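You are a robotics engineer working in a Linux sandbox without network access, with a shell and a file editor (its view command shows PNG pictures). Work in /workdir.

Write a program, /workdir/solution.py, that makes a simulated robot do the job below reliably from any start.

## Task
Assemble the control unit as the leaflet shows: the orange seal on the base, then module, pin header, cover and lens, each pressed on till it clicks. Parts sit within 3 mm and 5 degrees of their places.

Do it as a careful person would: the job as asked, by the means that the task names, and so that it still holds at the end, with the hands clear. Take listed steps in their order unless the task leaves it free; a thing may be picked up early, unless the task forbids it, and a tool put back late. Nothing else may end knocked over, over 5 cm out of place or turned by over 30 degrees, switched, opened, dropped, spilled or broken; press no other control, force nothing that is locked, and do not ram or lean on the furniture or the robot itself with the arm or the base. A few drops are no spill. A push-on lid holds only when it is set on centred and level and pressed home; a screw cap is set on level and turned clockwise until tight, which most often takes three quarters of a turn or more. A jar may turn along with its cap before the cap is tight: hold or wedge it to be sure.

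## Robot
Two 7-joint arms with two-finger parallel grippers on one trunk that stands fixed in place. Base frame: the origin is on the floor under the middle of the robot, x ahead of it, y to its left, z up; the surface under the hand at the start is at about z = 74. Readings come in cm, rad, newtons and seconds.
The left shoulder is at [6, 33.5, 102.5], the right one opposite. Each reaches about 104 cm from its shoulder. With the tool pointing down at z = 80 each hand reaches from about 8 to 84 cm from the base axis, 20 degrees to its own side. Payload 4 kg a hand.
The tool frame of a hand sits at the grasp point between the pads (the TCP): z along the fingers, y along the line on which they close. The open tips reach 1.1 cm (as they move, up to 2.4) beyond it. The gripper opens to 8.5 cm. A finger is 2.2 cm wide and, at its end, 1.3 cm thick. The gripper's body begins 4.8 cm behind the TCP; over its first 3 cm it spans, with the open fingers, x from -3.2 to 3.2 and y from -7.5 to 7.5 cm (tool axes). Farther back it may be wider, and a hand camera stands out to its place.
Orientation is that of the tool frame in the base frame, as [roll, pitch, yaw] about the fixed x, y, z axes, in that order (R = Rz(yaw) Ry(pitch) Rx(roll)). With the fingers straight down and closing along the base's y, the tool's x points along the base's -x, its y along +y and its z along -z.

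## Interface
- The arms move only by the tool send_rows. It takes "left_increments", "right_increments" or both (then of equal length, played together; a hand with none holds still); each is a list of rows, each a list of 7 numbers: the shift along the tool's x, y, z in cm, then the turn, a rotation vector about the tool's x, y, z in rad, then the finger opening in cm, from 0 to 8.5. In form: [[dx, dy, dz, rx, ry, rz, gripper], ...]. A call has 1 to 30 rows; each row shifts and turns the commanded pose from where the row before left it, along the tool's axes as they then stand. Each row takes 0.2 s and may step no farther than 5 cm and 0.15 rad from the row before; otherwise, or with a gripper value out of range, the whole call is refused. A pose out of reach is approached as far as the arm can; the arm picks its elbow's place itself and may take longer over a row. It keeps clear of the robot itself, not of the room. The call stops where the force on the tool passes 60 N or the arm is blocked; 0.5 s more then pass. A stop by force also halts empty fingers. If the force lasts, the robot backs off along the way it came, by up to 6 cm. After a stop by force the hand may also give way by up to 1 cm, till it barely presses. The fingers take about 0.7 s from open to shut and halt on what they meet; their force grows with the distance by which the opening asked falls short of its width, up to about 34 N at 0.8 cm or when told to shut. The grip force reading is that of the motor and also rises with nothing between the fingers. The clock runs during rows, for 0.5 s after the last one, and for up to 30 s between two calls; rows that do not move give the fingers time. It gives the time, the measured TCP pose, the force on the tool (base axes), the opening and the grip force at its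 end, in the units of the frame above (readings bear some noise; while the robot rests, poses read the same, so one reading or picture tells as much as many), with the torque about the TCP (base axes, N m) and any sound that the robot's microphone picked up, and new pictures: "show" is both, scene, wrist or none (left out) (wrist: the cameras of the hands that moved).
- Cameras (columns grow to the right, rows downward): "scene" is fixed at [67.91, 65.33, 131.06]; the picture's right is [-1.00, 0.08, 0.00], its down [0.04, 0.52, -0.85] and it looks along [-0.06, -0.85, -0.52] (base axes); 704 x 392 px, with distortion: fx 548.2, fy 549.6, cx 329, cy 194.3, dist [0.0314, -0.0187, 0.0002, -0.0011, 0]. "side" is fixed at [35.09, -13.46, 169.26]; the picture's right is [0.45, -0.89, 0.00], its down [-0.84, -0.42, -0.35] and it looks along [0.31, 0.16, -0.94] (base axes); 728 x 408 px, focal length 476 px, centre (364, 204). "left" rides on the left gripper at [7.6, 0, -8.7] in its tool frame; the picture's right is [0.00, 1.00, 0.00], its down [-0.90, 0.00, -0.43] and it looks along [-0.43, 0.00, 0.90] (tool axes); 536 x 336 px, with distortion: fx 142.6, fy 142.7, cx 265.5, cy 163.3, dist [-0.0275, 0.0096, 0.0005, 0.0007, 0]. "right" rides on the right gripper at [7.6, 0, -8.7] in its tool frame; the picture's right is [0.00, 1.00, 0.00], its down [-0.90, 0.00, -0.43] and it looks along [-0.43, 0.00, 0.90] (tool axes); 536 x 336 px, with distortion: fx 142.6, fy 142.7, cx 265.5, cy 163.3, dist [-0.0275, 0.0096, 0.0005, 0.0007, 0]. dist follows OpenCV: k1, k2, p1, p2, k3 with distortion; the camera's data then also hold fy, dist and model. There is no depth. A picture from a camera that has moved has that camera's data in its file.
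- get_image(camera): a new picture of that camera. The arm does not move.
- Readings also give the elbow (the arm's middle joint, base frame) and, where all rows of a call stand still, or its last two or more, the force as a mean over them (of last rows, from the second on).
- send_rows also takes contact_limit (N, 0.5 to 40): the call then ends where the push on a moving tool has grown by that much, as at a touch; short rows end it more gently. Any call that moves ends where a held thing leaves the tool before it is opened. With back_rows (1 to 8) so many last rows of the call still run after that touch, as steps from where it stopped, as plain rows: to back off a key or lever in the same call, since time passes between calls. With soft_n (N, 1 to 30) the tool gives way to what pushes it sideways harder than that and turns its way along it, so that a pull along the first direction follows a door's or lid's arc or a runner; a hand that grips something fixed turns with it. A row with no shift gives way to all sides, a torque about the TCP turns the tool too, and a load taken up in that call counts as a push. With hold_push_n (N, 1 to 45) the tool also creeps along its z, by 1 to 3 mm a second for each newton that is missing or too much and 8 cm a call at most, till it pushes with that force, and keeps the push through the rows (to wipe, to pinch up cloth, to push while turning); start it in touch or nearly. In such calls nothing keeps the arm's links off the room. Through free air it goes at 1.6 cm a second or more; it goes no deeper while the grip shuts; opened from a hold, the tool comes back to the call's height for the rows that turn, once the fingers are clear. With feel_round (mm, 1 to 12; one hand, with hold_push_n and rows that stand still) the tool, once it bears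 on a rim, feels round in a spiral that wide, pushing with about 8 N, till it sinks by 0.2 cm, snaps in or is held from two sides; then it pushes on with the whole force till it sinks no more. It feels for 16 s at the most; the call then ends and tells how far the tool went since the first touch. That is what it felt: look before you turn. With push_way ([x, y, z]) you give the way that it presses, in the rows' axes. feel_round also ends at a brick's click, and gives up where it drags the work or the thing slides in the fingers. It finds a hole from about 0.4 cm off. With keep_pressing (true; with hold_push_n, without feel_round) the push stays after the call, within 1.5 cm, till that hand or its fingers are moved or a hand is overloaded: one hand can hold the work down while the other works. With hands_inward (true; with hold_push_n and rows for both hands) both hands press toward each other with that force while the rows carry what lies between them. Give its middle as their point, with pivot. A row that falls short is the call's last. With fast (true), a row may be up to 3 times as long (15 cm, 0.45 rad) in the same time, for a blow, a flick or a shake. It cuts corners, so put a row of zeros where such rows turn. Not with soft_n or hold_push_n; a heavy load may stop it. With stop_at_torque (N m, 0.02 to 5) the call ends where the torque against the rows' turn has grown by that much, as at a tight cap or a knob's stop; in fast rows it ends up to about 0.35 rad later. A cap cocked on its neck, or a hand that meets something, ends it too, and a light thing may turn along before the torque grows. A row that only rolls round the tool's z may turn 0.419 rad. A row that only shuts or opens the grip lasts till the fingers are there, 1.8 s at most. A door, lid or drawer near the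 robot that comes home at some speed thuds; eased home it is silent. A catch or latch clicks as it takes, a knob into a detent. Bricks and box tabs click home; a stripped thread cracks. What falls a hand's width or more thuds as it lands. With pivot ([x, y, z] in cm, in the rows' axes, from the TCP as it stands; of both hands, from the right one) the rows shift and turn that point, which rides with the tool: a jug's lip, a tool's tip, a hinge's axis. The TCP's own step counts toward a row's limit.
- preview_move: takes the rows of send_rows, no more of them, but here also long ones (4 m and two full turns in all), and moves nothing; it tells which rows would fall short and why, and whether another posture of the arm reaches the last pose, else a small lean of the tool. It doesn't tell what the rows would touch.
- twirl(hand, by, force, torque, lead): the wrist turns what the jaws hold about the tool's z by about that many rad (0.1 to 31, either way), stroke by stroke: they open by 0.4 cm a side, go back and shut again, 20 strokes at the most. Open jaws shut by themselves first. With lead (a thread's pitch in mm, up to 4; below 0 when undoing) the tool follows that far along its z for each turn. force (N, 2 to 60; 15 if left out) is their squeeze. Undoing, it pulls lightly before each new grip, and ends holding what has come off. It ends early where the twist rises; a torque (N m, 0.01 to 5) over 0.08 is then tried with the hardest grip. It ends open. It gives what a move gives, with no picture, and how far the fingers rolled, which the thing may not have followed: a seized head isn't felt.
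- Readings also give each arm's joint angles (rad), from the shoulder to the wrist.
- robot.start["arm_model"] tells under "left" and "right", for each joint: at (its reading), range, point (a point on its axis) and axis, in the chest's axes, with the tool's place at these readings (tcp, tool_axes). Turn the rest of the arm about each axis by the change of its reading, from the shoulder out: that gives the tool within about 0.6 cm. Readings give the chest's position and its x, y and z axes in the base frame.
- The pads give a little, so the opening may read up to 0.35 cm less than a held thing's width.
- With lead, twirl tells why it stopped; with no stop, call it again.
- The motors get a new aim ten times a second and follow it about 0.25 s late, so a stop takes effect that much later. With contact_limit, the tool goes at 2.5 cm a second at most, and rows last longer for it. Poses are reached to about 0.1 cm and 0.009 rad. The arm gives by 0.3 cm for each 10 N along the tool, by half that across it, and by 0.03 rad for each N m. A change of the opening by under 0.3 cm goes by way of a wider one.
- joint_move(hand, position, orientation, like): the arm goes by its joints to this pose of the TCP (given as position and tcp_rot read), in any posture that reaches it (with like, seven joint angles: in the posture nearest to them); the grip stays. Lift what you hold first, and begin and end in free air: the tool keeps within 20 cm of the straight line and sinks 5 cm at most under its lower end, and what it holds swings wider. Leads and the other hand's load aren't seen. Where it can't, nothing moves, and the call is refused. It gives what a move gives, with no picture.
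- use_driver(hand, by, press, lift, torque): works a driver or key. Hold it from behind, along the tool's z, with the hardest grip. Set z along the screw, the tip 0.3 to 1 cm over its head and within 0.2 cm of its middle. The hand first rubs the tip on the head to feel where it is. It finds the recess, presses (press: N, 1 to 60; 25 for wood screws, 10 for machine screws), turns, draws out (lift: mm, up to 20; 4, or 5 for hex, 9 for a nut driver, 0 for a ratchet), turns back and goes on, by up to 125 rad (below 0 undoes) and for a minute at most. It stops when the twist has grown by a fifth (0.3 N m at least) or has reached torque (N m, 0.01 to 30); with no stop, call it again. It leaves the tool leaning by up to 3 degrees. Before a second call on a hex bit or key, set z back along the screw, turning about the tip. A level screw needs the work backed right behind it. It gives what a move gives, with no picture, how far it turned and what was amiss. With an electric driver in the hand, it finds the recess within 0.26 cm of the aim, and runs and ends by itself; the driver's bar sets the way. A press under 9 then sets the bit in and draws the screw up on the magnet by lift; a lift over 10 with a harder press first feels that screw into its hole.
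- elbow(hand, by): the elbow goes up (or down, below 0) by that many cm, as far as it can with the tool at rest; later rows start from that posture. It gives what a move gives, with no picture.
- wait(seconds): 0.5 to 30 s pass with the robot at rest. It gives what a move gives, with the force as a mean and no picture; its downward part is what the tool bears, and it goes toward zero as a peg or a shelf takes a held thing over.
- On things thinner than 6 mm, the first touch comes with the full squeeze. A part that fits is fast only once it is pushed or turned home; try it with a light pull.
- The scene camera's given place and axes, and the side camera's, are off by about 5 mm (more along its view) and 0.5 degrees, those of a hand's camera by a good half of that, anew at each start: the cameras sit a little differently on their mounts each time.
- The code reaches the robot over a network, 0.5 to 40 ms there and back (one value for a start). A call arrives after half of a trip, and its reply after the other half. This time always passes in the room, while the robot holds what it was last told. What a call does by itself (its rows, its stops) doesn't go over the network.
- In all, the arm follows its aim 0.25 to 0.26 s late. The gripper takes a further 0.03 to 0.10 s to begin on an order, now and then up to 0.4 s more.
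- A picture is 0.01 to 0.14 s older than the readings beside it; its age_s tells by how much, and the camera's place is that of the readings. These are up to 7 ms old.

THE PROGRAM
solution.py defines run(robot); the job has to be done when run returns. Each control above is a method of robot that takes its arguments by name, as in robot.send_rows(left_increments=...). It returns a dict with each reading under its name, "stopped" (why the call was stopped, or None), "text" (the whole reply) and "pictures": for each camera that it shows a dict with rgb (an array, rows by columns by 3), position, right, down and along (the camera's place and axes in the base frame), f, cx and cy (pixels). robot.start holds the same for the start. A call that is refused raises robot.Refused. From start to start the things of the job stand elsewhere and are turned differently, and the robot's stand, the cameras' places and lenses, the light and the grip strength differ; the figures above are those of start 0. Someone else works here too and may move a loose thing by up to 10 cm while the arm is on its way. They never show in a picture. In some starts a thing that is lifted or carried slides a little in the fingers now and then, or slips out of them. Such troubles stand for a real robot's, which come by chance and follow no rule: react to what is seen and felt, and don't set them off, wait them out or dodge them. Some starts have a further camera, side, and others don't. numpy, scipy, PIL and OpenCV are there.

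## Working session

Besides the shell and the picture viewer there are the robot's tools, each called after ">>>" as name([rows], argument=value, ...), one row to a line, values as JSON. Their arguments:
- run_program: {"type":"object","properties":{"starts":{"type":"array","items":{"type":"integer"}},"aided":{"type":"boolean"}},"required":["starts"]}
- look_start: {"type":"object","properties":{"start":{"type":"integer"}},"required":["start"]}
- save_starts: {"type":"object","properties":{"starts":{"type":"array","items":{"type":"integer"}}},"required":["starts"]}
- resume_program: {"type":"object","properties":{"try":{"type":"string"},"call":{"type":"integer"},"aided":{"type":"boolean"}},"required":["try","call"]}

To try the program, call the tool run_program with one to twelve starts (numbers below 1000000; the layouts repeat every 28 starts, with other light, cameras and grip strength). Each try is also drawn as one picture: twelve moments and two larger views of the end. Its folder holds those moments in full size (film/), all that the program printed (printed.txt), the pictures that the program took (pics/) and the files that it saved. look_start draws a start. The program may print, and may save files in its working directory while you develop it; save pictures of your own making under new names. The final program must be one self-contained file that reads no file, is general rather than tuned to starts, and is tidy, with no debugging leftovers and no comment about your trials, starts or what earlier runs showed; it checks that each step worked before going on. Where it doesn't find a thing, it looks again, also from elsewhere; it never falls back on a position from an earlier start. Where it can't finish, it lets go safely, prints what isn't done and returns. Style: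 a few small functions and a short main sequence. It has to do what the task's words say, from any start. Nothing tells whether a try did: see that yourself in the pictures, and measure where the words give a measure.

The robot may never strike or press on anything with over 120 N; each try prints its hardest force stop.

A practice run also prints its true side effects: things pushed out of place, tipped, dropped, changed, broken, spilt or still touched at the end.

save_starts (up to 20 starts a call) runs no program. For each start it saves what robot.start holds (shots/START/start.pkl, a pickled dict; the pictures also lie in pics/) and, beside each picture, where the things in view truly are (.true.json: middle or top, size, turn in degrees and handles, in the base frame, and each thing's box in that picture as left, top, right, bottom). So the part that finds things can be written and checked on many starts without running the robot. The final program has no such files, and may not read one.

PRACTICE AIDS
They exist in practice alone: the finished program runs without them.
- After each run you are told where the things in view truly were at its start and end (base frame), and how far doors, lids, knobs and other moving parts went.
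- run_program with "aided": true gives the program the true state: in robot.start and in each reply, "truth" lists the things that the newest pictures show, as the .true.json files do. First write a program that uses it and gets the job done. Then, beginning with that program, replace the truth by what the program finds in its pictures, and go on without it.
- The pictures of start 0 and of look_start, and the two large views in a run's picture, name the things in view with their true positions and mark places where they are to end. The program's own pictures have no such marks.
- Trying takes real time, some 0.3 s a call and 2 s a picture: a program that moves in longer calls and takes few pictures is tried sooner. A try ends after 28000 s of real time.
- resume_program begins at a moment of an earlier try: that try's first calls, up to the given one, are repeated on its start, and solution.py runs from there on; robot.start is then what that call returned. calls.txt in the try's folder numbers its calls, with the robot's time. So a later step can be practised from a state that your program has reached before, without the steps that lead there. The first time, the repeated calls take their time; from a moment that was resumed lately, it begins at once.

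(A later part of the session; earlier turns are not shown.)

>>> run_program(starts=[16,17,18,7,11,14,15,19,20,21,22,23], aided=true)

```text
start 16: the program ran to its end; ended at 1015 s after 600 calls; force stops 0; side effects: none; picture: runs/021_start16/film.png
truly, at the start (base frame, cm): housing base middle [60.6, -2.6, 74.7], turned -179.0 degrees; frame seal middle [78.2, -7.2, 74.2], turned -34.0 degrees; driver module middle [53.9, 7.5, 74.8], turned 68.0 degrees; pin header middle [77.7, -17.8, 75.8], turned -86.0 degrees; housing cover middle [62.7, -12.8, 75.5], turned 162.0 degrees; signal lens middle [70.8, 0.8, 74.8], turned 112.0 degrees; lens stand middle [74.5, -24.0, 74.6], turned -90.0 degrees; seal rest middle [61.5, 13.0, 74.5], turned -90.0 degrees; header stand middle [73.5, 14.0, 74.6], turned -90.0 degrees
truly, at the end (base frame, cm): housing base middle [60.7, -2.6, 74.7], turned -180.0 degrees; frame seal middle [60.6, -2.5, 74.7], turned 0.0 degrees; driver module middle [61.9, -2.6, 76.0], turned 180.0 degrees; pin header middle [58.0, -2.6, 76.8], turned 0.0 degrees; housing cover middle [60.7, -2.6, 76.4], turned -180.0 degrees; signal lens middle [62.2, -2.6, 78.2], turned -52.0 degrees
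Trying again: the fingers missed the cover.
Trying again: the lens has slipped out of the fingers.
The control unit is assembled.

start 17: the program ran to its end; ended at 1190 s after 666 calls; force stops 0; side effects: none; picture: runs/021_start17/film.png
truly, at the start (base frame, cm): housing base middle [59.2, -11.7, 74.7], turned 46.0 degrees; frame seal middle [61.4, 35.3, 74.2], turned 44.0 degrees; driver module middle [74.7, 2.6, 74.8], turned -130.0 degrees; pin header middle [75.4, 19.0, 75.8], turned 118.0 degrees; housing cover middle [59.3, 2.1, 75.5], turned -69.0 degrees; signal lens middle [44.4, 2.0, 74.8], turned 62.0 degrees; seal rest middle [56.5, 23.0, 74.5], turned -90.0 degrees; header stand middle [68.5, 24.0, 74.6], turned -90.0 degrees; lens stand middle [69.5, -14.0, 74.6], turned -90.0 degrees
truly, at the end (base frame, cm): housing base middle [59.4, -11.9, 74.7], turned 46.0 degrees; frame seal middle [59.4, -11.9, 74.7], turned 45.0 degrees; driver module middle [58.5, -12.8, 76.0], turned 45.0 degrees; pin header middle [61.2, -10.0, 76.8], turned 46.0 degrees; housing cover middle [59.4, -11.9, 76.4], turned 45.0 degrees; signal lens middle [58.3, -13.0, 78.2], turned 72.0 degrees; seal rest middle [56.5, 23.0, 74.5], turned -90.0 degrees; brass stem middle [68.5, -85.5, 77.3], turned -90.0 degrees; header stand middle [68.5, 24.0, 74.6], turned -90.0 degrees
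Trying again: the fingers missed the cover.
Trying again: the lens has slipped out of the fingers.
The control unit is assembled.

start 18: the program ran to its end; ended at 917 s after 572 calls; force stops 0; side effects: none; picture: runs/021_start18/film.png
truly, at the start (base frame, cm): housing base middle [70.1, 2.5, 74.7], turned 1.0 degrees; frame seal middle [54.5, 6.8, 74.2], turned 84.0 degrees; driver module middle [61.5, 35.4, 74.8], turned 70.0 degrees; pin header middle [54.7, 38.2, 75.8], turned 0.0 degrees; housing cover middle [57.1, -6.8, 75.5], turned 142.0 degrees; signal lens middle [66.5, -19.9, 74.8], turned 163.0 degrees; seal rest middle [61.5, 23.0, 74.5], turned -90.0 degrees; lens stand middle [74.5, -14.0, 74.6], turned -90.0 degrees; header stand middle [73.5, 24.0, 74.6], turned -90.0 degrees
truly, at the end (base frame, cm): housing base middle [70.0, 2.9, 74.7], turned 1.0 degrees; frame seal middle [70.0, 2.8, 74.7], turned -179.0 degrees; driver module middle [68.8, 2.8, 76.0], turned 2.0 degrees; pin header middle [72.7, 2.9, 76.8], turned 1.0 degrees; housing cover middle [70.0, 2.9, 76.4], turned 1.0 degrees; signal lens middle [68.5, 2.8, 78.2], turned -5.0 degrees; seal rest middle [61.5, 23.0, 74.5], turned -90.0 degrees
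Trying again: the lens has slipped out of the fingers.
The control unit is assembled.

start 7: the program ran to its end; ended at 1145 s after 645 calls; force stops 0; side effects: none; picture: runs/021_start7/film.png
truly, at the start (base frame, cm): housing base middle [54.6, 8.3, 74.7], turned -11.0 degrees; frame seal middle [69.1, 2.8, 74.2], turned -127.0 degrees; driver module middle [49.3, 18.9, 74.8], turned -135.0 degrees; pin header middle [61.4, -6.9, 75.8], turned 123.0 degrees; housing cover middle [51.4, -18.8, 75.5], turned 37.0 degrees; signal lens middle [59.6, -1.1, 74.8], turned 87.0 degrees; seal rest middle [56.5, 18.0, 74.5], turned -90.0 degrees; lens stand middle [69.5, -19.0, 74.6], turned -90.0 degrees; header stand middle [68.5, 19.0, 74.6], turned -90.0 degrees; control unit leaflet middle [88.9, 6.2, 87.3], turned -87.0 degrees
truly, at the end (base frame, cm): housing base middle [54.4, 8.5, 74.7], turned -12.0 degrees; frame seal middle [54.4, 8.4, 74.7], turned 168.0 degrees; driver module middle [53.2, 8.7, 76.0], turned -12.0 degrees; pin header middle [57.0, 7.9, 76.8], turned -11.0 degrees; housing cover middle [54.4, 8.5, 76.4], turned -11.0 degrees; signal lens middle [52.9, 8.8, 78.2], turned 17.0 degrees; seal rest middle [56.5, 17.8, 74.5], turned -86.0 degrees
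Trying again: the header has slipped out of the fingers.
Trying again: the cover has slipped out of the fingers.
Trying again: the lens has slipped out of the fingers.
The control unit is assembled.

start 11: the program ran to its end; ended at 1750 s after 1075 calls; force stops 0; side effects: none; picture: runs/021_start11/film.png
truly, at the start (base frame, cm): housing base middle [61.0, 3.6, 74.7], turned -174.0 degrees; frame seal middle [47.7, 7.1, 74.2], turned 118.0 degrees; driver module middle [46.8, 29.6, 74.8], turned -44.0 degrees; pin header middle [69.2, 39.6, 75.8], turned -53.0 degrees; housing cover middle [59.3, -7.0, 75.5], turned 95.0 degrees; signal lens middle [64.1, 15.5, 74.8], turned -63.0 degrees; seal rest middle [56.5, 28.0, 74.5], turned -90.0 degrees; header stand middle [68.5, 29.0, 74.6], turned -90.0 degrees; lens stand middle [69.5, -9.0, 74.6], turned -90.0 degrees; control unit leaflet middle [88.5, 13.0, 87.3], turned -84.0 degrees
truly, at the end (base frame, cm): housing base middle [60.9, 3.6, 74.7], turned -175.0 degrees; frame seal middle [61.0, 3.6, 74.7], turned 5.0 degrees; driver module middle [62.1, 3.7, 76.0], turned -176.0 degrees; pin header middle [58.2, 3.4, 76.8], turned -176.0 degrees; housing cover middle [60.9, 3.6, 76.4], turned -175.0 degrees; signal lens middle [62.2, 3.7, 78.6], turned 102.0 degrees; seal rest middle [56.5, 28.1, 74.5], turned -91.0 degrees; brass stem middle [68.5, -80.5, 77.3], turned -90.0 degrees; header stand middle [68.5, 29.0, 74.6], turned -90.0 degrees; brass stem middle [68.5, -85.5, 77.3], turned -90.0 degrees; stem stand middle [65.5, -88.0, 74.9], turned -90.0 degrees
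Trying again: the seal has slipped out of the fingers.
Trying again: the fingers missed the seal.
Trying again: the fingers missed the seal.
Trying again: the fingers missed the seal.
Trying again: the module has slipped out of the fingers.
Trying again: the header has slipped out of the fingers.
Trying again: the fingers missed the header.
Trying again: the left hand does not get to [ 70. -10.  83.].
Trying again: the lens has slipped out of the fingers.
Not fitted: lens.

start 14: the program ran to its end; ended at 1651 s after 967 calls; force stops 0; side effects: none; picture: runs/021_start14/film.png
truly, at the start (base frame, cm): housing base middle [63.0, -12.4, 74.7], turned 151.0 degrees; frame seal middle [60.5, 22.9, 74.2], turned -171.0 degrees; driver module middle [74.3, -13.9, 74.8], turned -116.0 degrees; pin header middle [48.4, -0.1, 75.8], turned -25.0 degrees; housing cover middle [58.1, -32.2, 75.5], turned -143.0 degrees; signal lens middle [57.5, -25.1, 74.8], turned 19.0 degrees; lens stand middle [69.5, -24.0, 74.6], turned -90.0 degrees; seal rest middle [56.5, 13.0, 74.5], turned -90.0 degrees; header stand middle [68.5, 14.0, 74.6], turned -90.0 degrees
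truly, at the end (base frame, cm): housing base middle [62.9, -12.2, 74.7], turned 151.0 degrees; frame seal middle [63.0, -12.2, 74.7], turned 151.0 degrees; driver module middle [64.0, -12.8, 76.0], turned 151.0 degrees; pin header middle [60.6, -10.9, 76.8], turned -30.0 degrees; housing cover middle [62.9, -12.2, 76.4], turned 151.0 degrees; signal lens middle [67.1, -13.0, 78.3], turned 105.0 degrees; lens stand middle [69.5, -24.0, 74.6], turned -90.0 degrees; seal rest middle [56.5, 13.0, 74.5], turned -90.0 degrees; control unit leaflet middle [90.7, -7.7, 87.3], turned -92.0 degrees; header stand middle [68.5, 14.0, 74.6], turned -90.0 degrees
Trying again: the module has slipped out of the fingers.
Trying again: something is in the way to the module.
Trying again: the header has slipped out of the fingers.
Trying again: the cover has slipped out of the fingers.
Trying again: the right hand does not get to [58. -0. 85.].
Trying again: the lens has slipped out of the fingers.
Trying again: the right hand does not get to [ 62. -12.  87.].
Trying again: the right hand does not get to [ 64. -13.  85.].
Not fitted: lens.

start 15: the program ran to its end; ended at 1863 s after 1130 calls; force stops 0; side effects: none; picture: runs/021_start15/film.png
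truly, at the start (base frame, cm): housing base middle [57.3, -5.2, 74.7], turned 135.0 degrees; frame seal middle [48.6, 18.2, 74.2], turned -151.0 degrees; driver module middle [69.7, 19.8, 75.3], turned -13.0 degrees; pin header middle [60.2, 30.6, 75.8], turned -127.0 degrees; housing cover middle [60.5, 10.9, 75.5], turned -123.0 degrees; signal lens middle [57.3, -15.2, 74.8], turned 164.0 degrees; seal rest middle [56.5, 23.0, 74.5], turned -90.0 degrees; header stand middle [72.7, 19.3, 74.6], turned -95.0 degrees; lens stand middle [69.5, -14.0, 74.6], turned -90.0 degrees
truly, at the end (base frame, cm): housing base middle [57.5, -5.0, 74.7], turned 135.0 degrees; frame seal middle [57.5, -5.0, 74.7], turned 135.0 degrees; driver module middle [58.3, -5.9, 76.0], turned 135.0 degrees; pin header middle [55.6, -3.1, 76.8], turned -45.0 degrees; housing cover middle [57.5, -5.0, 76.4], turned 135.0 degrees; signal lens middle [71.9, -10.6, 74.6], turned 151.0 degrees; seal rest middle [56.5, 23.0, 74.5], turned -90.0 degrees; brass stem middle [68.5, -85.5, 77.3], turned -90.0 degrees
Trying again: the module has slipped out of the fingers.
Trying again: the module has slipped out of the fingers.
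Trying again: the header has slipped out of the fingers.
Trying again: the lens has slipped out of the fingers.
Trying again: the lens has slipped out of the fingers.
Trying again: something is in the way to the lens.
Trying again: something is in the way to the lens.
Trying again: something is in the way to the lens.
Trying again: something is in the way to the lens.
Trying again: something is in the way to the lens.
Trying again: the fingers missed the lens.
Not fitted: lens.

start 19: the program ran to its end; ended at 1180 s after 652 calls; force stops 0; side effects: none; picture: runs/021_start19/film.png
truly, at the start (base frame, cm): housing base middle [66.2, 0.8, 74.7], turned 90.0 degrees; frame seal middle [61.0, 27.6, 75.0], turned -107.0 degrees; driver module middle [72.8, 25.1, 75.7], turned -105.0 degrees; pin header middle [72.1, 4.8, 75.8], turned -172.0 degrees; housing cover middle [55.0, 12.1, 75.5], turned -81.0 degrees; signal lens middle [75.4, 1.5, 74.8], turned -115.0 degrees; seal rest middle [61.5, 23.0, 74.5], turned -90.0 degrees; header stand middle [73.4, 24.0, 74.6], turned -87.0 degrees; lens stand middle [74.5, -14.0, 74.6], turned -90.0 degrees
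truly, at the end (base frame, cm): housing base middle [66.0, 0.8, 74.7], turned 91.0 degrees; frame seal middle [66.0, 0.8, 74.7], turned -90.0 degrees; driver module middle [66.0, -0.4, 76.0], turned 90.0 degrees; pin header middle [65.9, 3.5, 76.8], turned -90.0 degrees; housing cover middle [66.0, 0.8, 76.4], turned 90.0 degrees; signal lens middle [66.0, -0.7, 78.2], turned 171.0 degrees; seal rest middle [61.5, 23.0, 74.5], turned -90.0 degrees
Trying again: the module has slipped out of the fingers.
Trying again: the module has slipped out of the fingers.
Trying again: the fingers missed the module.
Trying again: the header has slipped out of the fingers.
The control unit is assembled.

start 20: the program ran to its end; ended at 1196 s after 727 calls; force stops 0; side effects: none; picture: runs/021_start20/film.png
truly, at the start (base frame, cm): housing base middle [61.6, -2.6, 74.7], turned 168.0 degrees; frame seal middle [48.6, -4.7, 74.2], turned -104.0 degrees; driver module middle [76.8, -7.1, 74.8], turned -76.0 degrees; pin header middle [54.7, 5.9, 75.8], turned 141.0 degrees; housing cover middle [60.7, -15.0, 75.5], turned -39.0 degrees; signal lens middle [58.9, -29.0, 74.8], turned -116.0 degrees; seal rest middle [56.5, 13.0, 74.5], turned -90.0 degrees; header stand middle [68.5, 14.0, 74.6], turned -90.0 degrees; lens stand middle [69.5, -24.0, 74.6], turned -90.0 degrees
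truly, at the end (base frame, cm): housing base middle [62.3, -2.5, 74.7], turned 169.0 degrees; frame seal middle [62.3, -2.5, 74.7], turned -10.0 degrees; driver module middle [63.5, -2.7, 76.0], turned 170.0 degrees; pin header middle [59.7, -2.0, 76.8], turned 170.0 degrees; housing cover middle [62.3, -2.5, 76.4], turned 170.0 degrees; signal lens middle [63.8, -2.7, 78.2], turned -53.0 degrees
Trying again: the seal has slipped out of the fingers.
Trying again: the fingers missed the seal.
Trying again: the fingers missed the seal.
Trying again: the fingers missed the seal.
Trying again: the fingers missed the seal.
Trying again: the module has slipped out of the fingers.
Trying again: the cover has slipped out of the fingers.
Trying again: the lens has slipped out of the fingers.
The control unit is assembled.

start 21: the program ran to its end; ended at 534 s after 326 calls; force stops 0; side effects: none; picture: runs/021_start21/film.png
truly, at the start (base frame, cm): housing base middle [53.3, -9.3, 74.7], turned -107.0 degrees; frame seal middle [58.8, 5.5, 74.2], turned 145.0 degrees; driver module middle [78.4, -3.9, 74.8], turned -114.0 degrees; pin header middle [67.8, 30.3, 75.8], turned -161.0 degrees; housing cover middle [66.3, -15.6, 75.5], turned -100.0 degrees; signal lens middle [70.0, 2.2, 74.8], turned 82.0 degrees; seal rest middle [61.5, 18.0, 74.5], turned -90.0 degrees; header stand middle [73.5, 19.0, 74.6], turned -90.0 degrees; lens stand middle [74.5, -19.0, 74.6], turned -90.0 degrees
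truly, at the end (base frame, cm): housing base middle [53.7, -9.3, 74.7], turned -107.0 degrees; frame seal middle [53.7, -9.3, 74.7], turned 73.0 degrees; driver module middle [54.0, -8.1, 76.0], turned -106.0 degrees; pin header middle [52.9, -11.8, 76.8], turned 73.0 degrees; housing cover middle [53.7, -9.3, 76.4], turned -107.0 degrees; signal lens middle [54.1, -7.8, 78.2], turned -23.0 degrees
The control unit is assembled.

start 22: the program ran to its end; ended at 523 s after 319 calls; force stops 0; side effects: none; picture: runs/021_start22/film.png
truly, at the start (base frame, cm): housing base middle [63.5, 1.8, 74.7], turned 176.0 degrees; frame seal middle [62.5, 21.0, 74.7], turned 117.0 degrees; driver module middle [73.3, -11.5, 74.8], turned -74.0 degrees; pin header middle [78.6, 32.3, 75.8], turned 179.0 degrees; housing cover middle [67.4, -22.1, 75.5], turned 162.0 degrees; signal lens middle [68.4, -4.5, 74.8], turned 42.0 degrees; seal rest middle [64.3, 14.2, 74.5], turned -71.0 degrees; lens stand middle [79.5, -24.0, 74.6], turned -90.0 degrees; header stand middle [78.5, 14.0, 74.6], turned -90.0 degrees
truly, at the end (base frame, cm): housing base middle [63.8, 2.1, 74.7], turned 176.0 degrees; frame seal middle [63.8, 2.0, 74.7], turned 176.0 degrees; driver module middle [64.9, 2.0, 76.0], turned 176.0 degrees; pin header middle [61.1, 2.3, 76.8], turned 176.0 degrees; housing cover middle [63.8, 2.1, 76.4], turned 176.0 degrees; signal lens middle [65.2, 2.0, 78.2], turned 115.0 degrees
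The control unit is assembled.

start 23: the program ran to its end; ended at 664 s after 393 calls; force stops 0; side effects: none; picture: runs/021_start23/film.png
truly, at the start (base frame, cm): housing base middle [66.9, -15.5, 74.7], turned 80.0 degrees; frame seal middle [77.8, 36.2, 74.2], turned -172.0 degrees; driver module middle [58.5, 11.4, 74.8], turned -178.0 degrees; pin header middle [82.8, -0.2, 75.8], turned -152.0 degrees; housing cover middle [61.7, 2.6, 75.5], turned 32.0 degrees; signal lens middle [75.4, -22.5, 74.8], turned 12.0 degrees; seal rest middle [66.5, 23.0, 74.5], turned -90.0 degrees
truly, at the end (base frame, cm): housing base middle [66.9, -15.6, 74.7], turned 80.0 degrees; frame seal middle [66.9, -15.6, 74.7], turned 80.0 degrees; driver module middle [66.7, -16.8, 76.0], turned 80.0 degrees; pin header middle [67.4, -12.9, 76.8], turned -99.0 degrees; housing cover middle [66.9, -15.6, 76.4], turned 80.0 degrees; signal lens middle [66.7, -17.1, 78.2], turned -45.0 degrees; seal rest middle [66.5, 23.0, 74.5], turned -90.0 degrees
The control unit is assembled.
```

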